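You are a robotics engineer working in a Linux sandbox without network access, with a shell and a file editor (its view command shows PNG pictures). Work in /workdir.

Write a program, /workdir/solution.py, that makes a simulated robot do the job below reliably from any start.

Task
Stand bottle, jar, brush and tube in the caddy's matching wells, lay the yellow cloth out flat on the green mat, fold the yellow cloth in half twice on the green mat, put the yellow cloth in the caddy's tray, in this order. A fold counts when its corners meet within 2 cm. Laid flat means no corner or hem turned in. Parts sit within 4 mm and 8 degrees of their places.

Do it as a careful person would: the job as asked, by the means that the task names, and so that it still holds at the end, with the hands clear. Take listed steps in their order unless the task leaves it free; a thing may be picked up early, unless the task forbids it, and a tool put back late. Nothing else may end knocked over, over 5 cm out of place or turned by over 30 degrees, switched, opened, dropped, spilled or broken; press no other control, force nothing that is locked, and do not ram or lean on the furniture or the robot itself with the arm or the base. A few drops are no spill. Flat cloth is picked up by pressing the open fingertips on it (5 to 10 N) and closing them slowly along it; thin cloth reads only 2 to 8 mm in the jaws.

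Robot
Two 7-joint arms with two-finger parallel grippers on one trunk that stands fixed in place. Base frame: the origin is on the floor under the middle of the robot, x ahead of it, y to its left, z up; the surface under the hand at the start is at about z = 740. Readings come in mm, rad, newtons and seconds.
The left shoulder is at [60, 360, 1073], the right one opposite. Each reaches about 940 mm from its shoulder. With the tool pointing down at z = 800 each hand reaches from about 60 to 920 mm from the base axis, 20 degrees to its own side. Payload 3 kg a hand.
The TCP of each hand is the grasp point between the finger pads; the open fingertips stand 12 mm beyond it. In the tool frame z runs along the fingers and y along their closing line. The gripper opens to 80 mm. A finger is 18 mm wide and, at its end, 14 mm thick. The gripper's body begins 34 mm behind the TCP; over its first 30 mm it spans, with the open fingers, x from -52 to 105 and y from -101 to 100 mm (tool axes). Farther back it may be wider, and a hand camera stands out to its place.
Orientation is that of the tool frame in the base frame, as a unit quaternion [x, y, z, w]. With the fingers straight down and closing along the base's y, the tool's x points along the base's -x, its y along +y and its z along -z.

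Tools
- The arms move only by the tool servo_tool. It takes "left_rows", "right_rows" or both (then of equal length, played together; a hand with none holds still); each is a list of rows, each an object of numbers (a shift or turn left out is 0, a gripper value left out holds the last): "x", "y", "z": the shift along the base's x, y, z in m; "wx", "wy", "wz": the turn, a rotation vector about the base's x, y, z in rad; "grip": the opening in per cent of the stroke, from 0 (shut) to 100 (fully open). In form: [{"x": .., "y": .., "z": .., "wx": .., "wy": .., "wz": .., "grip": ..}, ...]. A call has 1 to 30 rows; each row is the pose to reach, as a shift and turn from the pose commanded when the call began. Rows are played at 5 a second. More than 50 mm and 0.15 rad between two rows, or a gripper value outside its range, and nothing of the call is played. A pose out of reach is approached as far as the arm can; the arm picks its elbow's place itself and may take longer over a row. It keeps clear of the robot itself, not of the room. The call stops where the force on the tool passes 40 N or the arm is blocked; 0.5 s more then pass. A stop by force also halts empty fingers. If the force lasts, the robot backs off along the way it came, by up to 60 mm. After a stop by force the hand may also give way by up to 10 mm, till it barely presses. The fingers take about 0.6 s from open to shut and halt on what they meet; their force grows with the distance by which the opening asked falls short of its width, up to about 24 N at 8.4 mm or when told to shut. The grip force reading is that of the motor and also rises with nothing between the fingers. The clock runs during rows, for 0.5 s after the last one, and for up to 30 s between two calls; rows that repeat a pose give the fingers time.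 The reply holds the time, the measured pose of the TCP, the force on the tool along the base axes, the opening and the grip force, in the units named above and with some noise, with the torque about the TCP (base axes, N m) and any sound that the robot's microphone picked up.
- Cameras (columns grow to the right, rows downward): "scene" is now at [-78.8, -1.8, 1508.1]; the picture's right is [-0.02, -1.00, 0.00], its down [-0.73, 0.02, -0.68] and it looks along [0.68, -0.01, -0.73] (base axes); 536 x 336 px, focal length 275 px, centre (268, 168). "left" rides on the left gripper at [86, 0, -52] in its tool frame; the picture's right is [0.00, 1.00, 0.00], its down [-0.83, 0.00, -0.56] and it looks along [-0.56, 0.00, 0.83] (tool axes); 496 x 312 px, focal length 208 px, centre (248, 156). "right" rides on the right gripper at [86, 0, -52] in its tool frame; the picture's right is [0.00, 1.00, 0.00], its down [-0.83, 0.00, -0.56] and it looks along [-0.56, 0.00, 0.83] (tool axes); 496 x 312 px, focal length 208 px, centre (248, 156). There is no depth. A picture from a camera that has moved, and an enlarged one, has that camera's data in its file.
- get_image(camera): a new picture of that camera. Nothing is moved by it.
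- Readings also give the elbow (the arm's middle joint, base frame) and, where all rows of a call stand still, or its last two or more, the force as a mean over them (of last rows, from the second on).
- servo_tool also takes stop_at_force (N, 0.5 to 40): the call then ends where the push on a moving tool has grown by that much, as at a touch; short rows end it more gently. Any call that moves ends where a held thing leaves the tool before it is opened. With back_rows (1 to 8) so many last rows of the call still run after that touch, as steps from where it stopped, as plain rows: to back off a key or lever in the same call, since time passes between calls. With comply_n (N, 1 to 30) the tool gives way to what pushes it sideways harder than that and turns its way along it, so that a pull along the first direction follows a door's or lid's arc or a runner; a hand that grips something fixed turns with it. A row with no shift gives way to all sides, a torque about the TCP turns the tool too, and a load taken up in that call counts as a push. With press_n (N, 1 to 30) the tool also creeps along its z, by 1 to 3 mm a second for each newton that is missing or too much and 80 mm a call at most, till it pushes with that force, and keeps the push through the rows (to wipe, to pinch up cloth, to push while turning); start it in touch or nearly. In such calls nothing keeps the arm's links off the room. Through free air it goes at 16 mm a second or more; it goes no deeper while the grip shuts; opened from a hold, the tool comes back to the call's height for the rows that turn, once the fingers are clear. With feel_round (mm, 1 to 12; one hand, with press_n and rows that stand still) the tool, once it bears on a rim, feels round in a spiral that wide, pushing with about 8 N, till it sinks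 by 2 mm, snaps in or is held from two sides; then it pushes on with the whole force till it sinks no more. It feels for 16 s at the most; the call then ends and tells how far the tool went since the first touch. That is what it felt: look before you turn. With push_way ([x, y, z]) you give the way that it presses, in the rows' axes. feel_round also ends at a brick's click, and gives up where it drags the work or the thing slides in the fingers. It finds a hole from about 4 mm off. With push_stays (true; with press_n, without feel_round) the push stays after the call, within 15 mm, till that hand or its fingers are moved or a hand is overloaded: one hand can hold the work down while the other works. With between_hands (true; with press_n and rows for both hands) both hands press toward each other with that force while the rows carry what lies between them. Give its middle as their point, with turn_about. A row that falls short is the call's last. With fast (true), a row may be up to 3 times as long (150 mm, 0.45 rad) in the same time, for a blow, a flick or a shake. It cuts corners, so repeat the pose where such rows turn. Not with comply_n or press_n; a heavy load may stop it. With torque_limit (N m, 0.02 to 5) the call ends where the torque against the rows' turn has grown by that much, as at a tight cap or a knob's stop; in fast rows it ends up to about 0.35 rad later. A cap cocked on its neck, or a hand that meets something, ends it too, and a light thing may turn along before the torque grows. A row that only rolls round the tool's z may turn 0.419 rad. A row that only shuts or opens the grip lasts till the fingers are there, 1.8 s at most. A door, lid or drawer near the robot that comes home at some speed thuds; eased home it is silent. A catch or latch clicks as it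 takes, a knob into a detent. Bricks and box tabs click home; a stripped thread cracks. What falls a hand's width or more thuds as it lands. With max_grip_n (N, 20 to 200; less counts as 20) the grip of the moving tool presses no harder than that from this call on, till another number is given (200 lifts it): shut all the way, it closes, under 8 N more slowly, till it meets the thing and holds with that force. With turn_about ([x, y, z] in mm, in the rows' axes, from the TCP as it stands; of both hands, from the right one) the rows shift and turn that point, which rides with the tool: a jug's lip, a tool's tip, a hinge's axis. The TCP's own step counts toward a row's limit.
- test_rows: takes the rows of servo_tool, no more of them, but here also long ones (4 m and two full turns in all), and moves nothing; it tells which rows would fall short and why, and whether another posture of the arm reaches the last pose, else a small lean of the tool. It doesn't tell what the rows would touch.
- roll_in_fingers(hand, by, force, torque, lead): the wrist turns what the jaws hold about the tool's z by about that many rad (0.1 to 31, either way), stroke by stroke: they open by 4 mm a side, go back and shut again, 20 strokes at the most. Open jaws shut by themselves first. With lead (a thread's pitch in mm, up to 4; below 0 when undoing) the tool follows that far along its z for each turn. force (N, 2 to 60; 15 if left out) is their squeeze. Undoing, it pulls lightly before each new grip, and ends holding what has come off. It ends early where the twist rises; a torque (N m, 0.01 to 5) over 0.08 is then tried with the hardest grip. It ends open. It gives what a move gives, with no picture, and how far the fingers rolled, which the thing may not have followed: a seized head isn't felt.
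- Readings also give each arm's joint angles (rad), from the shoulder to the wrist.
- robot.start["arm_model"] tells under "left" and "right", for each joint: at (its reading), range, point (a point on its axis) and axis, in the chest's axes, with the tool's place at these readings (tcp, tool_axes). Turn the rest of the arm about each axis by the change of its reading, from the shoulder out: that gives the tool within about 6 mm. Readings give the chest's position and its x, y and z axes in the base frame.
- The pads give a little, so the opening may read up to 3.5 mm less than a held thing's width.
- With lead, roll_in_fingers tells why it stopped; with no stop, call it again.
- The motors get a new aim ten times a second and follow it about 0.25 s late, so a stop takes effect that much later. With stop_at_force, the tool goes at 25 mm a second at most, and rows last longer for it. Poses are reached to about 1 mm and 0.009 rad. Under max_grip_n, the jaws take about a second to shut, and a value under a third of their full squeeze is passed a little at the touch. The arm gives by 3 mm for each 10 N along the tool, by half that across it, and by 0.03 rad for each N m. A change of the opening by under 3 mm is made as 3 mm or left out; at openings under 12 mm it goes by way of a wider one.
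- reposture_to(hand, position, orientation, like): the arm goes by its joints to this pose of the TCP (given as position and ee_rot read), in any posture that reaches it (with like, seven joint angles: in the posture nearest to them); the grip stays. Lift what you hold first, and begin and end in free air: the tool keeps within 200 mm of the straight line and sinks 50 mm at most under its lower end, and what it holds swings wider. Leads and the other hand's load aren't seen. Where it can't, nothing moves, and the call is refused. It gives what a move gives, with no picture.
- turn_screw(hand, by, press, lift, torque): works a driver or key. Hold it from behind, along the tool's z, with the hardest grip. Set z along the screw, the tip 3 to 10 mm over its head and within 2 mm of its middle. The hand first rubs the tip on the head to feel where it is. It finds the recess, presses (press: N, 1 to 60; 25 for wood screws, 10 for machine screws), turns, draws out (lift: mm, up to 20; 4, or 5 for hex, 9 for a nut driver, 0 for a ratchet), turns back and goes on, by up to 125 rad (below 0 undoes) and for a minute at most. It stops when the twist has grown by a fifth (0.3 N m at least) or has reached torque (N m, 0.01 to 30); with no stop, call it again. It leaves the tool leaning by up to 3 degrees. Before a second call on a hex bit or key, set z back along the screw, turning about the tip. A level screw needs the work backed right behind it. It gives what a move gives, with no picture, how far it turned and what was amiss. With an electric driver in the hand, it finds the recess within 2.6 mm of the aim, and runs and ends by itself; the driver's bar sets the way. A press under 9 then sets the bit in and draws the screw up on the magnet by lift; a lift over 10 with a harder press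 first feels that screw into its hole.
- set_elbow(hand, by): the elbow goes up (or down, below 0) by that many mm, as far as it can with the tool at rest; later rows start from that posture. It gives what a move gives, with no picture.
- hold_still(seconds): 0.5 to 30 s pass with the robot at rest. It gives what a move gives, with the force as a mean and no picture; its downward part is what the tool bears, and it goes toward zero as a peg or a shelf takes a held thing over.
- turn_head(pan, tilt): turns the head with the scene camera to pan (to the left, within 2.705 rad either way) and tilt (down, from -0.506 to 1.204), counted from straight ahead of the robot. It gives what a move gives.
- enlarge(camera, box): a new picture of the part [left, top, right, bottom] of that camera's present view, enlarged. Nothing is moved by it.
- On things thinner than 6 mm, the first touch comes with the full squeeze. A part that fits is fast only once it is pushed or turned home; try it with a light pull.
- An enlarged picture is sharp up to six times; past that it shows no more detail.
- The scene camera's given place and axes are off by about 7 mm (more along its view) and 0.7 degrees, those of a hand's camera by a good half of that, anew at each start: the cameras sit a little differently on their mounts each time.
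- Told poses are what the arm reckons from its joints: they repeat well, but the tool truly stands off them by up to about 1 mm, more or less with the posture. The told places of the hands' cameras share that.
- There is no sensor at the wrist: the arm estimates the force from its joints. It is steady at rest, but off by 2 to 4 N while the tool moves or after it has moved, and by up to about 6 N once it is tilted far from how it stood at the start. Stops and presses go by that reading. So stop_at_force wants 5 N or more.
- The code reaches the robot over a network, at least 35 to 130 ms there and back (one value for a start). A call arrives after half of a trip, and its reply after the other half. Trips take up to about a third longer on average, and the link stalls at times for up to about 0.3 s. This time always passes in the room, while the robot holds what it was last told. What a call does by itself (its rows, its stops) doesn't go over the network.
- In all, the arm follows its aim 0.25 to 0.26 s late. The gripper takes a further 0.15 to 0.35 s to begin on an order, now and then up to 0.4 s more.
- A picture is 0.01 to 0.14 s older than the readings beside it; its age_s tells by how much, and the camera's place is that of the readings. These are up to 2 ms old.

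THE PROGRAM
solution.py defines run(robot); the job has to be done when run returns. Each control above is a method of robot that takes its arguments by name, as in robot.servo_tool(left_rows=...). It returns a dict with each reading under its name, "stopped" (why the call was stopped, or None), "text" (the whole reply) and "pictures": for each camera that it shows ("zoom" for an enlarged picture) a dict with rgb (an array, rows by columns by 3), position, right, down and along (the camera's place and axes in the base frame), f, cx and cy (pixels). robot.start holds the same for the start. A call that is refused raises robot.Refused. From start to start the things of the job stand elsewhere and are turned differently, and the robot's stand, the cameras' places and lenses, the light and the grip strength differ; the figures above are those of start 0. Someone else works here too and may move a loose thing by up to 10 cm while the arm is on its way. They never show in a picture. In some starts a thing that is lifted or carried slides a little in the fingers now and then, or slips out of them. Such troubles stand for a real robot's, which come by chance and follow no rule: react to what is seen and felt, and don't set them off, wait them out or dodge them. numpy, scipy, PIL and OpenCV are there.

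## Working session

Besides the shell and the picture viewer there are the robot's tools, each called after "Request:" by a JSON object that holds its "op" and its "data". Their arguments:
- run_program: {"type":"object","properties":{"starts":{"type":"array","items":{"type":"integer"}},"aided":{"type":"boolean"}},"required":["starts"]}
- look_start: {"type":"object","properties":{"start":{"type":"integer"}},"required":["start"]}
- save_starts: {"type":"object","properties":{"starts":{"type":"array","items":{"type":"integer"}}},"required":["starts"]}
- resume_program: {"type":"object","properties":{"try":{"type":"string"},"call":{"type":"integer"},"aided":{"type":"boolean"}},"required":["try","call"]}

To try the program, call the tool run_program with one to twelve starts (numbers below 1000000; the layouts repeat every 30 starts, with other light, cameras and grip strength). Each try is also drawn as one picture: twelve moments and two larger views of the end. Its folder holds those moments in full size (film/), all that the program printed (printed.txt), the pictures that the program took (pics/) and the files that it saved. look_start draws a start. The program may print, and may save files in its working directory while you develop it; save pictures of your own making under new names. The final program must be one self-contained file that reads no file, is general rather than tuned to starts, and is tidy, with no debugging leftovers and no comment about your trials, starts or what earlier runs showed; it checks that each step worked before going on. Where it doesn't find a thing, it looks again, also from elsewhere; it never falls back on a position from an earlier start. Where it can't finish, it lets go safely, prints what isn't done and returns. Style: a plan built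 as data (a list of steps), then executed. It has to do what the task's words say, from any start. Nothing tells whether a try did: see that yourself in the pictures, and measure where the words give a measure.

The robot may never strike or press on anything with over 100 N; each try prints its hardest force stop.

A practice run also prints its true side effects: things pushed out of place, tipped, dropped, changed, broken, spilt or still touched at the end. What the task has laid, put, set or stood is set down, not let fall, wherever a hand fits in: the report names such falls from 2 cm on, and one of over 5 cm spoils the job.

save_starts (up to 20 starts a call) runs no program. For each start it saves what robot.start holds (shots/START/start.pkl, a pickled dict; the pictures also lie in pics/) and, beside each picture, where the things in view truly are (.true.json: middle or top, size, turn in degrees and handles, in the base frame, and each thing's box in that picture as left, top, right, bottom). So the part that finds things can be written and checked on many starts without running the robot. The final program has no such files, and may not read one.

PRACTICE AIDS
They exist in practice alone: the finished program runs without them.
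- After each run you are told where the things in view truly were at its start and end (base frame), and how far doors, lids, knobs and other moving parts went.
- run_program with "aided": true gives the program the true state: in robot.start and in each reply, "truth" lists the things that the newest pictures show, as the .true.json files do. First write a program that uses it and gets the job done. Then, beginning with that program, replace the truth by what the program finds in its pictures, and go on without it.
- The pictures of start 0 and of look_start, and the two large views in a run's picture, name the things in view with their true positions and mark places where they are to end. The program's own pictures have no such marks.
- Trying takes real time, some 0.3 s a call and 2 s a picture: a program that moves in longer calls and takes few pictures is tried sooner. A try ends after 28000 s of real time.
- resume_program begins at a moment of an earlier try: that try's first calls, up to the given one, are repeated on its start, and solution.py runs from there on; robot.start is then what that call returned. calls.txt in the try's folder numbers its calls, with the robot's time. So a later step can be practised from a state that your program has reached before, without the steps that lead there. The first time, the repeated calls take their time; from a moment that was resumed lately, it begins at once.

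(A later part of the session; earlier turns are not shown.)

View /workdir/tmp/s.png

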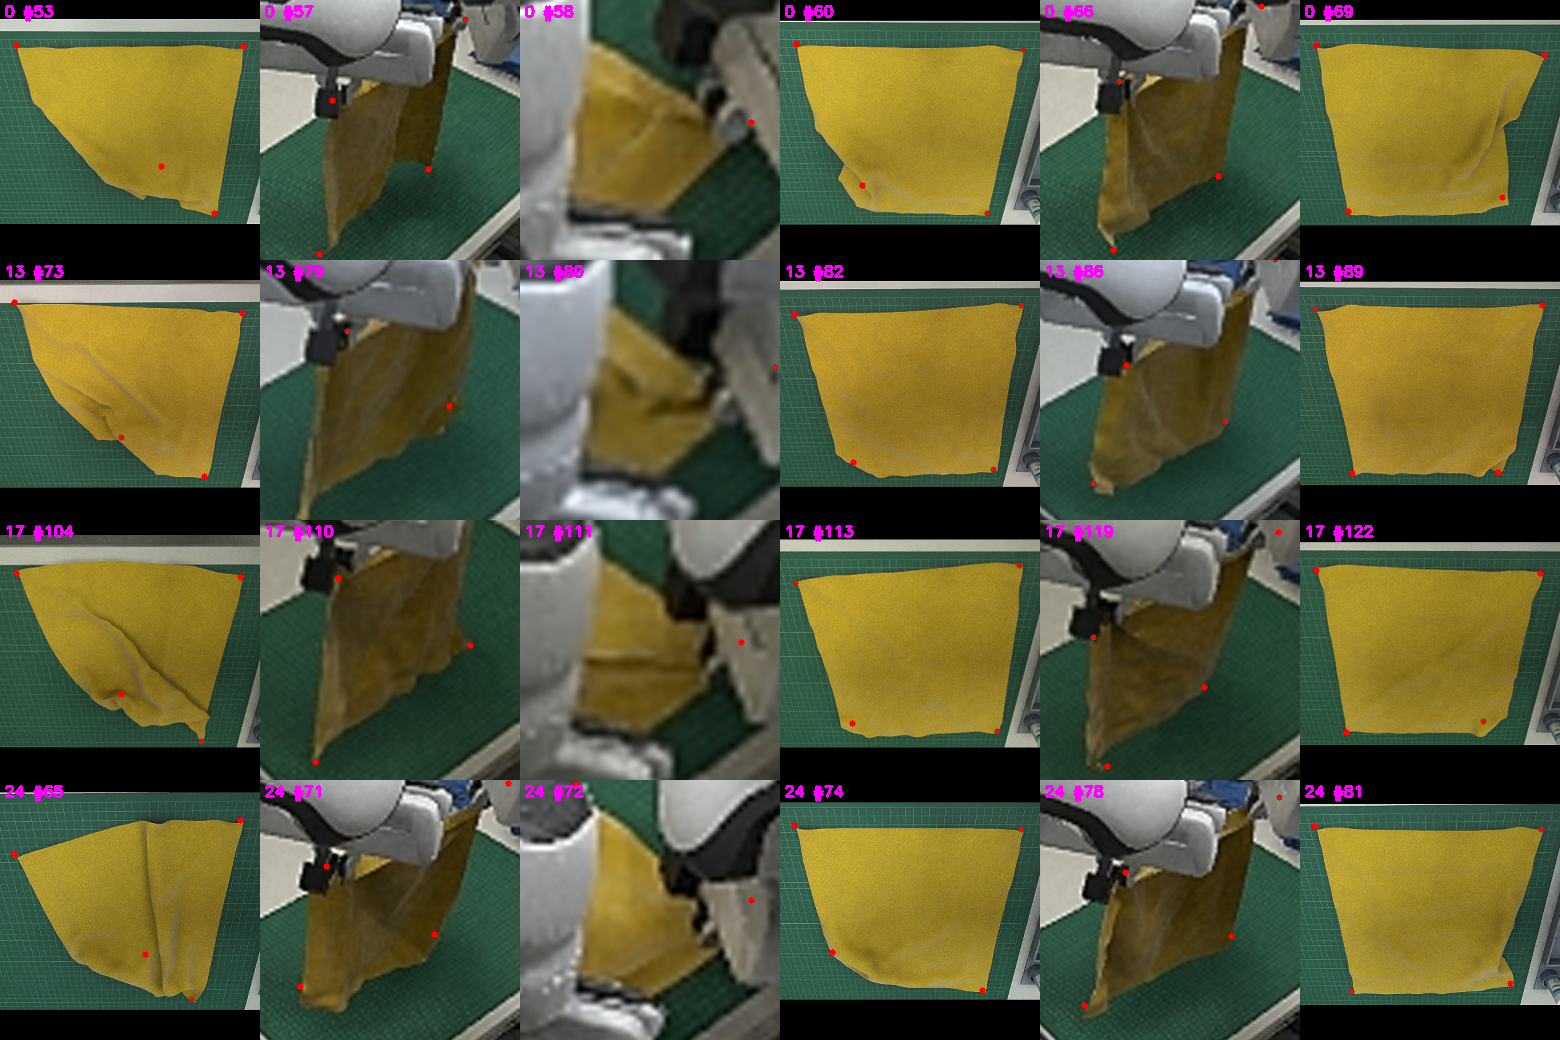

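```bash
cd /workdir; wc -l src/*.py; cat src/10_base.py
```

```text
  381 src/10_base.py
  307 src/20_see.py
  393 src/30_items.py
  151 src/40_shape.py
  215 src/50_hold.py
  242 src/60_fold.py
   69 src/90_run.py
 1758 total
"""Stands four things in a caddy's wells, then spreads a cloth on a mat, folds it twice and lays it in the tray.

Lengths are in mm and angles in rad, in the base frame. A pose is (x, y, z, lean x, lean y, yaw): the fingers
point down, are turned by the yaw (0: closing along y, camera towards the robot) and then lean that way.
"""
from contextlib import suppress
from dataclasses import dataclass, replace
from functools import cached_property, partial
from itertools import islice, product
from typing import Callable

import cv2
import numpy as np
from scipy import ndimage, optimize
from scipy.spatial.transform import Rotation

LEFT, RIGHT = "left", "right"
HANDS = (LEFT, RIGHT)
OTHER = {LEFT: RIGHT, RIGHT: LEFT}
UP = np.array([0.0, 0.0, 1.0])
TABLE = 740.0
FINGERTIP = 12.0
STROKE = 80.0
SHOULDER = {LEFT: np.array([60.0, 360.0, 1073.0]), RIGHT: np.array([60.0, -360.0, 1073.0])}
PARKING = {LEFT: (450.0, 400.0, 1050.0), RIGHT: (480.0, -450.0, 1050.0)}
YAW_RANGE = {LEFT: (-3.45, 1.9), RIGHT: (-1.9, 3.45)}
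FINGERS_DOWN = Rotation.from_quat([0, 1, 0, 0])


class Setback(Exception):
    """A step went otherwise than meant; it may be tried again."""


# ---------------------------------------------------------------- geometry

def unit(vector):
    return np.asarray(vector, float) / (np.linalg.norm(vector, axis=-1, keepdims=True) + 1e-9)


def heading(vector):
    return float(np.arctan2(vector[1], vector[0]))


def towards(angle):
    return np.array([np.cos(angle), np.sin(angle), 0.0])


def wrapped(angle):
    return (angle + np.pi) % (2 * np.pi) - np.pi


def level(point, z):
    return np.array([point[0], point[1], z], float)


def apart(a, b):
    """The distance of two points as seen from above."""
    return float(np.hypot(a[0] - b[0], a[1] - b[1]))


def pose(point, yaw, lean=0.0, lean_heading=0.0):
    return np.r_[point, lean * towards(lean_heading)[:2], yaw]


def shifted(p, shift):
    return np.r_[p[:3] + shift, p[3:]]


def rotation(p):
    return Rotation.from_rotvec([p[4], -p[3], 0]) * Rotation.from_euler("z", p[5]) * FINGERS_DOWN


def bearing(hand, point):
    return heading(np.asarray(point)[:2] - SHOULDER[hand][:2])


def within_reach(hand, p, spare=19.0):
    """The wrist lies 207 mm behind the TCP and 88 mm to its side, at most 719 mm from the shoulder."""
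    axis = rotation(p).apply(UP)
    arm = p[:3] - 207 * axis - SHOULDER[hand]
    along = arm @ axis
    return np.hypot(np.linalg.norm(arm - along * axis) - 88, along) < 719 - spare


def reaching(hand, p):
    """The pose, with the fingers leant away from the shoulder as little as the arm needs to get there."""
    for lean in np.arange(0, 1.2, 0.03):
        leant = p + pose(np.zeros(3), 0.0, lean, bearing(hand, p))
        if within_reach(hand, leant):
            return leant
    raise Setback(f"a place is beyond the reach of the {hand} hand")


def yaw_choices(hand, point, yaw, period=2 * np.pi):
    """The turns that equal the yaw up to the period and that the wrist can make at this point."""
    low, high = bearing(hand, point) + np.array(YAW_RANGE[hand])
    return [y for y in yaw + period * np.arange(-5, 6) if low <= y <= high]


@dataclass
class Frame:
    """A level frame: u runs along its heading, v to the left of that, heights count from the table."""
    origin: np.ndarray
    angle: float

    @property
    def u(self):
        return towards(self.angle)

    @property
    def v(self):
        return towards(self.angle + np.pi / 2)

    def at(self, u, v, height=0.0):
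        u, v, height = (np.asarray(a, float)[..., None] for a in (u, v, height))
        return level(self.origin, TABLE) + u * self.u + v * self.v + height * UP

    def local(self, point):
        offset = np.asarray(point)[..., :2] - self.origin[:2]
        return np.stack([offset @ self.u[:2], offset @ self.v[:2]], -1)


# ---------------------------------------------------------------- arms

class Arms:
    """Moves the hands along paths of poses and keeps the newest readings."""

    def __init__(self, robot):
        self.robot = robot
        self.readings = robot.start
        self.yaw = {hand: 0.0 for hand in HANDS}
        self.grip_limit = 200

    def position(self, hand):
        return np.array(self.readings[f"{hand}_position"], float)

    def rotation(self, hand):
        return Rotation.from_quat(self.readings[f"{hand}_ee_rot"])

    def width(self, hand):
        return self.readings[f"{hand}_gripper_width"]

    def squeeze(self, hand):
        return self.readings[f"{hand}_grip_force"]

    def force(self, hand):
        return np.array(self.readings[f"{hand}_wrist_force"], float)

    def height(self, hand):
        return self.position(hand)[2] - TABLE

    def span(self):
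        return apart(*map(self.position, HANDS))

    def holds(self, hand):
        return self.width(hand) > 0.7 and self.squeeze(hand) > 2

    def pose(self, hand):
        axis = self.rotation(hand).apply(UP)
        p = pose(self.position(hand), 0.0, np.arccos(np.clip(-axis[2], -1, 1)), heading(axis))
        upright = Rotation.from_rotvec([-p[4], p[3], 0]) * self.rotation(hand) * FINGERS_DOWN.inv()
        p[5] = self.yaw[hand] + wrapped(upright.as_rotvec()[2] - self.yaw[hand])
        return p

    def play(self, rows, **options):
        """One call of servo_tool; gives the reason of a stop, or None."""
        self.readings = self.robot.servo_tool(**{f"{hand}_rows": r for hand, r in rows.items()}, **options)
        trace(self, rows, options)  #D
        return self.readings["stopped"]

    def jaws(self, openings, **options):
        """Goes through the openings (mm; one or a list for each hand) without moving the arms."""
        return self.play({hand: [{"grip": float(100 * w / STROKE)} for w in np.atleast_1d(widths)]
                          for hand, widths in openings.items()}, **options)

    def rest(self, seconds):
        self.readings = self.robot.hold_still(seconds=seconds)

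    def is_twisted(self, hand):
        """Whether the upper arm or the forearm has rolled far from the plain posture."""
        angles = self.readings[f"{hand}_joint angles"]
        return abs(angles[2]) > 0.45 or abs(angles[4]) > 1.5

    def reposture(self, hand, p):
        """Takes an arm to a pose by its joints, in the plain posture if there is one. Only in free air."""
        plain = [bearing(hand, p), 0.0, 0.0, 2.1, 0.0, 1.0, float(bearing(hand, p) - p[5])]
        with suppress(self.robot.Refused):
            self.readings = self.robot.reposture_to(hand=hand, position=p[:3].tolist(),
                                                    orientation=rotation(p).as_quat().tolist(), like=plain)
            self.yaw[hand] = p[5]
        log(" unwound", hand, self.readings["time"], np.array(self.readings[f"{hand}_joint angles"]))  #D

    def unwind(self, hand):
        if self.is_twisted(hand):
            self.reposture(hand, self.pose(hand))

    def move(self, paths, step=45.0, gently=False, dwell=0, opening=None, may_stop=False, **options):
        """Leads each hand through its poses, by at most step mm a row. Gives the reason of a stop, or None."""
        ways = {hand: np.vstack([self.pose(hand), np.atleast_2d(path)]) for hand, path in paths.items()}
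        costs = np.max([[self._rows_needed(a, b, step) for a, b in zip(way, way[1:])] for way in ways.values()], 0)
        marks = np.r_[0, np.cumsum(costs)]
        count = int(np.ceil(marks[-1])) + (3 if gently else 0)
        speeds = np.minimum(np.minimum(np.arange(count) + 1, count - np.arange(count)), 4 if gently else 1)
        times = marks[-1] * np.r_[0, np.cumsum(speeds) / speeds.sum(), [1] * dwell]
        samples = {hand: np.stack([np.interp(times, marks, column) for column in way.T], 1)
                   for hand, way in ways.items()}
        return self.follow(samples, opening, may_stop, **options)

    def follow(self, samples, opening=None, may_stop=False, **options):
        """Plays one row for each pose but the first, which is where the hand stands."""
        for first in range(0, max(map(len, samples.values())) - 1, 30):
            parts = {hand: np.array(poses[first:first + 31]) for hand, poses in samples.items()}
            stop = self.play({hand: [self._row(poses[0], p, (opening or {}).get(hand)) for p in poses[1:]]
                              for hand, poses in parts.items()}, **options)
            for hand, poses in parts.items():
                self._follow_yaw(hand, poses)
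            if stop and may_stop:
                return stop
            if stop or not all(self._is_at(hand, poses[-1]) for hand, poses in parts.items()):
                raise Setback(stop or "an arm fell short of its aim")
        return None

    def shift(self, hands, shift, **options):
        return self.move({hand: shifted(self.pose(hand), shift) for hand in hands}, **options)

    def _is_at(self, hand, p):
        turn = (self.rotation(hand) * rotation(p).inv()).magnitude()
        return np.linalg.norm(self.position(hand) - p[:3]) < 12 and turn < 0.1

    def _follow_yaw(self, hand, poses):
        misfits = [np.linalg.norm(p[:3] - self.position(hand))
                   + 300 * (self.rotation(hand) * rotation(p).inv()).magnitude() for p in poses]
        self.yaw[hand] = poses[int(np.argmin(misfits)), 5]

    @staticmethod
    def _rows_needed(a, b, step):
        turn = 20 * max((rotation(p + (b - a) / 20) * rotation(p).inv()).magnitude() for p in (a, (a + b) / 2, b))
        return max(np.linalg.norm(b[:3] - a[:3]) / step, turn / 0.14, 1e-3)

    @staticmethod
    def _row(start, p, opening):
        change = np.r_[(p[:3] - start[:3]) / 1000, (rotation(p) * rotation(start).inv()).as_rotvec()]
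        row = dict(zip(("x", "y", "z", "wx", "wy", "wz"), map(float, change)))
        if opening is not None:
            row["grip"] = float(100 * opening / STROKE)
        return row


# ---------------------------------------------------------------- pictures

class View:
    """A picture with its camera."""

    def __init__(self, picture, shift=0.0, white=None):
        self.rgb = np.asarray(picture["rgb"], np.float32)
        self.white = self._brightest_tone() if white is None else white
        self.position = np.array(picture["position"], float) + shift
        self.axes = np.array([picture["right"], picture["down"], picture["along"]], float)
        self.focal = picture["f"]
        self.centre = np.array([picture["cx"], picture["cy"]], float)
        self.hidden = np.zeros(self.rgb.shape[:2], np.float32)

    def _brightest_tone(self):
        light = self.rgb.sum(2)
        low, high = np.percentile(light, [85, 97])
        return np.median(self.rgb[(light >= low) & (light <= high)], 0)

    @cached_property
    def tones(self):
        """Logarithms, against white, of each pixel's lightness, of red over green and of blue over green."""
        r, g, b = np.moveaxis(np.log((cv2.GaussianBlur(self.rgb, (0, 0), 0.6) + 6) / (self.white + 6)), -1, 0)
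        return np.dstack([(r + g + b) / 3, r - g, b - g]).astype(np.float32)

    def likeness(self, tone):
        """How well each pixel fits a tone, from 0 to 1."""
        shaded, lit, spread = np.array(tone, np.float32)
        offset, way = (self.tones - shaded) / spread, (lit - shaded) / spread
        nearest = np.clip(offset @ way / (way @ way), 0, 1)[..., None] * way
        return np.exp(-0.5 * ((offset - nearest) ** 2).sum(2))

    def project(self, points):
        seen = (np.asarray(points, float) - self.position) @ self.axes.T
        return self.centre + self.focal * seen[..., :2] / np.maximum(seen[..., 2:], 1.0)

    def rays(self, pixels):
        slopes = (np.asarray(pixels, float) - self.centre) / self.focal
        return np.concatenate([slopes, np.ones_like(slopes[..., :1])], -1) @ self.axes

    def on_level(self, pixels, z):
        rays = self.rays(pixels)
        return self.position + rays * (z - self.position[2]) / rays[..., 2:]

    def sample(self, image, points, outside=0.0):
        """The image's values where a grid of points shows in it."""
        pixels = (self.project(points) - 0.5).astype(np.float32)
        return cv2.remap(image, pixels[..., 0], pixels[..., 1], cv2.INTER_LINEAR, borderValue=(outside,) * 4)

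    def hide(self, points):
        """Marks what lies behind the hull of the points as not shown."""
        if ((points - self.position) @ self.axes[2]).min() > 20:
            cv2.fillConvexPoly(self.hidden, cv2.convexHull(self.project(points).astype(np.int32)), 1.0)

    def shows(self, points):
        return self.sample(self.hidden, points, outside=1.0) < 0.01


class Grid:
    """A square raster in a level frame, for pictures that are redrawn as seen from straight above."""

    def __init__(self, frame, half, cell):
        self.frame, self.cell = frame, cell
        self.steps = np.arange(-half, half + cell / 2, cell)

    def points(self, height):
        return self.frame.at(*np.meshgrid(self.steps, self.steps), height)

    def place(self, column_row, height=0.0):
        u, v = np.moveaxis(self.steps[0] + self.cell * np.asarray(column_row, float), -1, 0)
        return self.frame.at(u, v, height)


class Cameras:
    """Takes pictures, and corrects each hand camera's place by where it sees the finger pads."""

    PADS_APART = 94.0
    PADS_MIDDLE = np.array([-2.6, 0.2, 3.6])

    def __init__(self, arms):
        self.arms = arms
        self.error = {hand: np.zeros(3) for hand in HANDS}
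        self.white = {}

    def look(self, camera, around=None):
        """A picture; enlarged to the given points, if there are any."""
        shift = self.arms.rotation(camera).apply(self.error[camera]) if camera in HANDS else 0.0
        view = View(self.arms.robot.get_image(camera=camera)["pictures"][camera], shift, self.white.get(camera))
        if around is not None:
            pixels, size = view.project(around), view.rgb.shape[1::-1]
            box = np.r_[np.clip(pixels.min(0), 0, np.subtract(size, 20)), np.clip(pixels.max(0), 20, size)]
            reply = self.arms.robot.enlarge(camera=camera, box=[int(b) for b in box])
            view = View(reply["pictures"]["zoom"], shift, view.white)
        for hand in HANDS:
            self._hide_fingers(view, hand)
        keep(self.arms, camera, view)  #D
        return view

    def calibrate(self, hand):
        """The jaws have to be open, before a ground that is lighter than the pads, with the table in view."""
        self.error[hand] = np.zeros(3)
        self.white.pop(hand, None)
        view = self.look(hand)
        light = cv2.GaussianBlur(view.rgb.max(2), (0, 0), 0.7)
        middles, areas = [], []
        for left, right in ((95, 200), (296, 400)):
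            part = light[190:305, left:right]
            dark = ndimage.binary_opening(part < 1.3 * np.percentile(part, 5) + 22, np.ones((3, 3)))
            rows, columns = np.nonzero(largest_patch(dark))
            middles.append([columns.mean() + left + 0.5, rows.mean() + 190.5])
            areas.append(len(rows))
        rays = view.rays(middles)
        seen = view.position + rays.mean(0) * self.PADS_APART / np.linalg.norm(rays[0] - rays[1])
        error = self.PADS_MIDDLE - self.arms.rotation(hand).inv().apply(seen - self.arms.position(hand))
        shapes = np.array(areas) / (middles[1][0] - middles[0][0]) ** 2
        log("error", hand, error, shapes * 1000)  #D
        if np.linalg.norm(error) > 22 or shapes.min() < 0.034 or shapes.max() > 0.05:
            raise Setback(f"the {hand} camera does not show the finger pads clearly")
        self.error[hand], self.white[hand] = error, view.white

    def _hide_fingers(self, view, hand):
        gap = self.arms.width(hand) / 2
        for side in (-1, 1):
            tip = [(x, side * (gap + y), FINGERTIP + 2) for x in (-11, 11) for y in (-2, 17)]
            root = [(x, side * (gap + y), -30) for x in (-20, 24) for y in (-2, 40)]
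            view.hide(self.arms.position(hand) + self.arms.rotation(hand).apply(tip + root))


def largest_patch(mask):
    labels, count = ndimage.label(mask)
    return labels == 1 + np.argmax(np.bincount(labels.ravel(), minlength=2)[1:]) if count else mask
```

```bash
cd /workdir; cat src/40_shape.py
```

```text
# ---------------------------------------------------------------- the cloth's outline

SIDE = 292.0
HEM_INSET = 4.0
SIDEWAYS = {LEFT: -1.0, RIGHT: 1.0}


def across(direction):
    return np.cross(UP, direction)


@dataclass
class Pinch:
    """Where the jaws close on the cloth, the way out of it from there, and how the hand stands for that."""
    point: np.ndarray
    outward: np.ndarray
    opening: float
    yaw: float
    lean: float = 0.0

    def pose(self, height, point=None):
        return pose(level(self.point if point is None else point, TABLE + height), self.yaw, self.lean, self.yaw)


@dataclass(frozen=True)
class Grasp:
    """How both hands take the corners of an edge. The slant turns their pleats from along the edge out of it."""
    slant: float
    inset: tuple        # from the side and from the edge
    opening: float
    leans: tuple        # of the left and the right hand, apart

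    def pinch(self, hand, edge, corner, deeper=0.0):
        """The edge is a frame with u from the left corner to the right one. The hand's camera stands outside."""
        sideways = SIDEWAYS[hand] * edge.u
        inset = np.add(self.inset, [deeper * np.tan(self.slant), deeper])
        outward = np.sin(self.slant) * sideways - np.cos(self.slant) * edge.v
        yaw = heading(np.sin(self.slant) * edge.v - np.cos(self.slant) * sideways)
        point = corner - inset[0] * sideways + inset[1] * edge.v
        return Pinch(point, outward, self.opening + deeper, yaw, self.leans[HANDS.index(hand)])


class Silhouette:
    """The yellow cloth as one picture shows it, redrawn on the table."""

    def __init__(self, view, near, half=520, cell=1.0, height=2.0):
        self.grid, self.height = Grid(Frame(near, 0.0), half, cell), height
        points = self.grid.points(height)
        red, blue = view.tones[..., 1], view.tones[..., 2]
        yellow = view.sample(np.where(red < 0.55, red - blue, 0) * (1 - view.hidden), points) > 0.6
        self.mask = ndimage.binary_fill_holes(largest_patch(ndimage.binary_opening(yellow, np.ones((3, 3)))))
        self.area = self.mask.sum() * cell ** 2
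        if self.area < 400:
            raise Setback("the cloth is not in sight")
        contours, _ = cv2.findContours(self.mask.astype(np.uint8), cv2.RETR_EXTERNAL, cv2.CHAIN_APPROX_NONE)
        cells = max(contours, key=len)[:, 0]
        self.outline = self.grid.place(cells, height)
        self.is_border = ndimage.binary_erosion(view.shows(points), iterations=4)[cells[:, 1], cells[:, 0]]
        self.inside = points[self.mask]
        self.middle = self.inside.mean(0)

    def covers(self, points):
        cells = (self.grid.frame.local(points) - self.grid.steps[0]) / self.grid.cell
        return ndimage.map_coordinates(self.mask, [cells[..., 1], cells[..., 0]], order=0)

    def tip(self, direction):
        """The point of the outline that lies farthest that way."""
        index = np.argmax(self.outline @ direction)
        if not self.is_border[index]:
            raise Setback("the end of the cloth is out of sight")
        return self.outline[index]

    def corner(self, outward, sideways):
        """Where the two edges that face these ways meet, from their last centimetres."""
        tip = self.tip(outward + sideways)
        along, aside = (self.outline - tip) @ outward, (self.outline - tip) @ sideways
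        front = along[(aside < -6) & (aside > -36) & (along > -25) & self.is_border]
        side = aside[(along < -6) & (along > -36) & (aside > -25) & self.is_border]
        if min(len(front), len(side)) < 5:
            raise Setback("a corner of the cloth is out of shape")
        return tip + np.percentile(front, 60) * outward + np.percentile(side, 60) * sideways

    def sharpness(self, points):
        """How much of the ground around each point is bare: a half on an edge, three quarters on a corner."""
        disc = np.vstack([circle(np.zeros(3), radius) for radius in (8, 16, 24, 32)])
        return 1 - self.covers(points[:, None] + disc).mean(1)

    def hem_pinches(self, opening=42.0, offset=66.0):
        """Pinches on the outline at some way from its tips; first those by sharp tips near the right arm."""
        sharpness = ndimage.gaussian_filter1d(self.sharpness(self.outline), 2, mode="wrap")
        peaks = sharpness == ndimage.maximum_filter1d(sharpness, int(60 / self.grid.cell), mode="wrap")
        ranked = []
        for index in np.flatnonzero(peaks):
            for way in (1, -1):
                onward = np.roll(self.outline, -index, 0)[::way]
                stretch = onward[:1 + np.argmax(np.linalg.norm(onward - self.outline[index], axis=1) > offset)]
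                ring = circle(stretch[-1], 22)
                if len(stretch) > 20 and 0.2 < self.covers(ring).mean() < 0.8:
                    outward = unit(stretch[-1] - ring[self.covers(ring)].mean(0))
                    bend = np.abs((stretch - stretch[0]) @ across(unit(stretch[-1] - stretch[0]))).max()
                    pinch = Pinch(stretch[-1] - HEM_INSET * outward, outward, opening, heading(outward) % np.pi - np.pi / 2)
                    ranked.append((sharpness[index] - bend / 150 - apart(pinch.point, SHOULDER[RIGHT]) / 1500, pinch))
        return [pinch for _, pinch in sorted(ranked, key=lambda entry: -entry[0])]

    def inner_pinches(self, opening=42.0):
        """Pinches well within the outline, in all directions; first those near the right arm."""
        depth = ndimage.distance_transform_edt(self.mask)[self.mask] * self.grid.cell
        points = self.inside[depth > min(25, depth.max() - 5)]
        points = points[np.argsort(np.linalg.norm(points - SHOULDER[RIGHT], axis=1))[::len(points) // 6 + 1]]
        return [Pinch(point, across(towards(yaw)), opening, yaw)
                for point in points for yaw in bearing(RIGHT, point) + np.array([0.0, 0.8, -0.8, 1.6])]

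    def corner_pinch(self, tip, opening, overlap):
        """A pinch astride the tip, as near to it as each finger finds so much cloth to stand on."""
        outward = unit(tip - self.inside[np.linalg.norm(self.inside - tip, axis=1) < 55].mean(0))
        sideways = np.arange(-45.0, 46.0)
        for depth in np.arange(20, opening / 2 + overlap + 16):
            chord = sideways[self.covers(tip - depth * outward + sideways[:, None] * across(outward))]
            if len(chord) >= opening + 2 * overlap:
                break
        middle = np.clip(chord.mean(), -8, 8) if len(chord) else 0.0
        return Pinch(tip - depth * outward + middle * across(outward), outward, opening, heading(-outward))

    def quadrilateral(self):
        """The corners, counterclockwise, in which four straight lines along the outline meet."""
        outline = self.outline[:, :2]
        corners = cv2.boxPoints(cv2.minAreaRect(outline.astype(np.float32))).astype(float)
        corners = corners[np.argsort([heading(corner - self.middle[:2]) for corner in corners])]
        for reach in (30, 10):
            lines = []
            for a, b in zip(corners, np.roll(corners, -1, 0)):
                along, off = turned(outline - a, -heading(b - a)).T
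                near = outline[(np.abs(along / apart(a, b) - 0.5) < 0.36) & (np.abs(off) < reach)]
                if len(near) < 20:
                    raise Setback("the cloth has no four straight edges")
                dx, dy, x, y = cv2.fitLine(near.astype(np.float32), cv2.DIST_HUBER, 0, 0.01, 0.01).ravel()
                lines.append(np.cross([x, y, 1], [x + dx, y + dy, 1]))
            meetings = np.cross(np.roll(lines, 1, 0), lines)
            corners = meetings[:, :2] / meetings[:, 2:]
        return np.c_[corners, np.full(4, TABLE + self.height)]

    def strays(self, corners):
        """How far the outline strays from the quadrilateral."""
        polygon = corners[:, :2].astype(np.float32)
        return max(abs(cv2.pointPolygonTest(polygon, (float(x), float(y)), True)) for x, y, _ in self.outline[::3])

    def gaps(self, corners):
        """How far the outline stays from each corner."""
        return np.linalg.norm(self.outline - corners[:, None], axis=2).min(1)
```

```bash
cd /workdir; cat src/50_hold.py
```

```text
# ---------------------------------------------------------------- holding the cloth

AHEAD, LEFTWARD = towards(0.0), towards(np.pi / 2)
PRESS = 10.0
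SINGLE_PLEAT = 2.8
ASTRIDE = Grasp(np.pi / 4, (21.5, 21.5), 40.0, (0.12, 0.12))
CURTAIN = replace(ASTRIDE, slant=0.58)
LONG_CREASE = Grasp(0.0, (16.0, 0.0), 50.0, (0.0, 0.0))
SHORT_CREASE = Grasp(0.0, (19.0, 0.0), 60.0, (0.1, 0.32))


def edge_between(corners):
    return Frame(corners[LEFT], heading(corners[RIGHT] - corners[LEFT]))


def abreast(frame, span, profile):
    """Ways for both hands, on either side of the frame's origin, through (v, height) pairs."""
    return {hand: [frame.at(SIDEWAYS[hand] * span / 2, v, height) for v, height in profile] for hand in HANDS}


def arc(start, end, height):
    """Stations from one frame to another."""
    turn = wrapped(end.angle - start.angle)
    return [(Frame(start.origin + t * (end.origin - start.origin), start.angle + t * turn), height)
            for t in np.linspace(0, 1, 7)]


class Holding:
    """Pinches the cloth up from the table, carries it and lets it go."""

    def __init__(self, bench):
        self.bench, self.arms, self.cameras = bench, bench.arms, bench.cameras
        self.held = {}

    def look(self, hand, near, half, cell=1.0):
        view = self.cameras.look(hand)
        true_cloth(self.bench.mat, sys._getframe(1).f_code.co_name.strip("<>"))  #D
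        return Silhouette(view, near, half, cell)

    def fitted(self, hand, pinch, beside=None):
        """The pinch, turned and leant as little as it takes to reach it and to keep clear of all; or None."""
        changes = [(askew, lean) for askew in (0.0, 0.25, -0.25, 0.5, -0.5)
                   for lean in (pinch.lean, 0.0, 0.12, -0.12, 0.24, -0.24, 0.33, -0.36, -0.5)]
        for askew, lean in sorted(changes, key=lambda change: 1.5 * abs(change[0]) + abs(change[1] - pinch.lean)):
            for yaw in yaw_choices(hand, pinch.point, pinch.yaw + askew):
                choice = replace(pinch, yaw=yaw, lean=lean)
                if within_reach(hand, choice.pose(14), 4) and self.bench.room(np.vstack(hand_points(choice.pose(14), pinch.opening))) > 8 and (
                        beside is None or min(gap_between({hand: choice.pose(h), OTHER[hand]: beside}) for h in (14, 62)) > 10):
                    return choice
        return None

    def pinch(self, pinches):
        """Presses the open fingertips on the cloth and closes them along it. Gives the hands that caught nothing."""
        openings = {hand: p.opening for hand, p in pinches.items()}
        self.arms.move({hand: p.pose(42) for hand, p in pinches.items()}, step=20, opening=openings)
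        self.arms.move({hand: p.pose(22) for hand, p in pinches.items()}, step=5, stop_at_force=15, may_stop=True)
        self.arms.jaws({hand: [opening] * 6 for hand, opening in openings.items()}, press_n=PRESS)
        zs = [self.arms.height(hand) for hand in pinches]  #D
        self.arms.jaws({hand: [0, 0] for hand in pinches}, press_n=PRESS, max_grip_n=20)
        self.arms.shift(pinches, 10 * UP, step=5, may_stop=True)
        self.arms.jaws({hand: [0, 0] for hand in pinches}, max_grip_n=200)
        self.cameras.look("scene"); true_cloth(self.bench.mat, "pinched")  #D
        for z, (hand, p) in zip(zs, pinches.items()): log(" pinch", hand, self.arms.readings["time"], self.bench.mat.local(p.point), p.opening, "lean", p.lean, "z", z, "w", self.arms.width(hand), self.arms.squeeze(hand), "OK" if self.arms.holds(hand) else "MISS")  #D
        self.held.update({hand: p for hand, p in pinches.items() if self.arms.holds(hand)})
        return [hand for hand in pinches if hand not in self.held]

    def take_tip(self, hand, near, direction):
        """Pinches astride the tip that points that way, further in after each miss."""
        pinch = Pinch(near, direction, STROKE, heading(-direction))
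        for attempt in range(3):
            for height, half in ((150, 200), (70, 90))[min(attempt, 1):]:
                self.bench.travel({hand: reaching(hand, pinch.pose(height))})
                cloth = self.look(hand, pinch.point, half)
                pinch = cloth.corner_pinch(cloth.tip(direction), 40 + 6 * attempt, 10 + 3 * attempt)
                log(" tip", self.bench.mat.local(pinch.point), round(np.degrees(heading(pinch.outward))), round(apart(pinch.point, self.arms.position(OTHER[hand]))))  #D
                pinch = self.fitted(hand, pinch, beside=self.arms.pose(OTHER[hand]))
                if pinch is None:
                    raise Setback("a tip of the cloth lies out of reach")
            if not self.pinch({hand: pinch}):
                return
        raise Setback("a tip of the cloth could not be pinched up")

    def fitted_together(self, pinches):
        pinches = dict(pinches)
        for hand in pinches:
            beside = pinches[OTHER[hand]].pose(14) if OTHER[hand] in pinches else self.arms.pose(OTHER[hand])
            pinches[hand] = self.fitted(hand, pinches[hand], beside)
            if pinches[hand] is None:
                raise Setback("the cloth lies out of reach")
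        return pinches

    def take(self, pinches, height, aim):
        """Hovers over the pinches, aims each of them anew from its picture and pinches; again after a miss."""
        for attempt in range(4):
            hovering = {hand: reaching(hand, p.pose(height)) for hand, p in self.fitted_together(pinches).items()}
            self.bench.travel(hovering, dict.fromkeys(pinches, 60))
            aimed = {hand: aim(hand, p, attempt) for hand, p in pinches.items()}
            if any(apart(aimed[hand].point, pinches[hand].point) > 35 for hand in aimed):
                raise Setback("the cloth is no longer where it lay")
            pinches = {hand: aimed[hand] for hand in self.pinch(self.fitted_together(aimed))}
            if not pinches:
                return
        raise Setback("the cloth could not be pinched up")

    def take_edge(self, corners):
        """Pinches astride both corners of an edge."""
        edge = edge_between(corners)

        def aim(hand, pinch, attempt):
            corner = self.look(hand, pinch.point + 30 * pinch.outward, 70, 0.5).corner(-edge.v, SIDEWAYS[hand] * edge.u)
            return ASTRIDE.pinch(hand, edge, corner, 3 * attempt)

        self.take({hand: ASTRIDE.pinch(hand, edge, corner) for hand, corner in corners.items()}, 62, aim)

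    def holding_pose(self, hand, point):
        return reaching(hand, self.held[hand].pose(point[2] - TABLE, point))

    def carry(self, ways, step=40.0):
        """Leads the holding hands through points."""
        self.arms.move({hand: [self.holding_pose(hand, point) for point in way] for hand, way in ways.items()},
                       step=step, gently=True)
        self.check_hold()

    def check_hold(self):
        if not all(self.arms.holds(hand) for hand in self.held):
            raise Setback("the cloth slipped out of the fingers")

    def lead(self, stations, span, step=35.0, grasp=CURTAIN):
        """Leads the edge that both hands hold through stations: each a frame at the edge's middle and a height."""
        paths = {hand: [] for hand in HANDS}
        for edge, height in stations:
            for hand, (point,) in abreast(edge, span, [(0, height)]).items():
                held, aim = self.held[hand], grasp.pinch(hand, edge, point)
                held.yaw, held.lean, held.outward = held.yaw + wrapped(aim.yaw - held.yaw), aim.lean, aim.outward
                paths[hand].append(self.holding_pose(hand, point))
        self.arms.move(paths, step=step, gently=True)
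        self.check_hold()

    def held_edge(self):
        """The frame at the middle between the hands."""
        ends = {hand: self.arms.position(hand) for hand in HANDS}
        return Frame((ends[LEFT] + ends[RIGHT]) / 2, edge_between(ends).angle)

    def swing_round(self, frame):
        """Lifts the edge that both hands hold and swings it round till it lies along the frame's u."""
        edge = self.held_edge()
        self.lead(arc(Frame(edge.at(0, 50), edge.angle), frame, 300), np.clip(self.arms.span(), 185, 220))

    def stretch(self, most):
        """Draws the right hand away from the left till the cloth is taut, and gives their distance."""
        away = unit(level(self.arms.position(RIGHT) - self.arms.position(LEFT), 0))
        farthest = reaching(RIGHT, shifted(self.arms.pose(RIGHT), (most - self.arms.span()) * away))
        self.arms.move({RIGHT: farthest}, step=5, stop_at_force=6, may_stop=True)
        log(" stretch", self.arms.readings["time"], self.arms.span())  #D
        self.check_hold()
        return self.arms.span()

    def flick(self, ways):
        """Goes through the points row by row, quickly and without turning the hands, so that the cloth swings."""
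        samples = {}
        for hand, way in ways.items():
            farthest = max(way, key=lambda point: apart(point, SHOULDER[hand]))
            samples[hand] = [np.r_[point, self.holding_pose(hand, farthest)[3:]] for point in way]
        self.arms.move({hand: poses[0] for hand, poses in samples.items()}, step=25, gently=True)
        self.arms.rest(2.0)
        self.cameras.look("scene"); true_cloth(self.bench.mat, "preflick"); swing_test(self, samples)  #D
        self.arms.follow(samples, fast=True)
        self.check_hold()

    def unpinch(self, press=6.0):
        """Sets the fingertips down and spreads the pleats out flat again, outwards, as the jaws open."""
        self.arms.jaws({hand: [0] * 6 for hand in self.held}, press_n=press)
        self.cameras.look("scene"); true_cloth(self.bench.mat, "landed")  #D
        rows = {hand: [dict(zip("xyz", map(float, (width - 4) / 2000 * p.outward)), grip=float(100 * width / STROKE))
                       for width in np.linspace(13, p.opening + 4, 8)] for hand, p in self.held.items()}
        self.arms.play(rows, press_n=press)
        self.arms.shift(self.held, 45 * UP, step=15)
        self.held = {}

    def wipe_off(self, direction):
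        """Opens the jaws and goes on, so that the rear finger lays the pleat over."""
        for way, rise, opening in ((6, 0, 16), (12, 2, 40), (24, 8, 40)):
            ends = {hand: self.arms.position(hand) + way * direction + rise * UP for hand in self.held}
            self.arms.move({hand: self.holding_pose(hand, end) for hand, end in ends.items()},
                           step=8, opening=dict.fromkeys(ends, opening))
        self.arms.shift(self.held, 45 * UP, step=15)
        self.held = {}

    def release(self, *hands):
        self.arms.jaws(dict.fromkeys(hands, 60))
        self.held = {hand: pinch for hand, pinch in self.held.items() if hand not in hands}

    def let_go(self):
        """Puts down on the mat what the hands still hold, and takes them aside."""
        self.held = {hand: pinch for hand, pinch in self.held.items() if self.arms.holds(hand)}
        self.bench.park(*(hand for hand in HANDS if hand not in self.held))
        if self.held:
            with suppress(Setback):
                if max(map(self.arms.height, self.held)) > 120:
                    self._bring_over_mat()
            with suppress(Setback):
                self.arms.shift(self.held, (min(map(self.arms.height, self.held)) - 30) * -UP, step=5, stop_at_force=10)
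            self.release(*self.held)
            self.bench.park(*HANDS)

    def _bring_over_mat(self):
        lane = Frame(self.bench.mat.at(-150, 0), self.bench.mat.angle)
        if len(self.held) == 1:
            (hand,) = self.held
            self.carry({hand: [level(self.arms.position(hand), TABLE + 380), lane.at(0, 40, 380), lane.at(0, -60, 100)]})
        else:
            self.swing_round(Frame(lane.at(0, 80), lane.angle))
            self.carry(abreast(lane, self.arms.span(), [(-100, 60)]))
```

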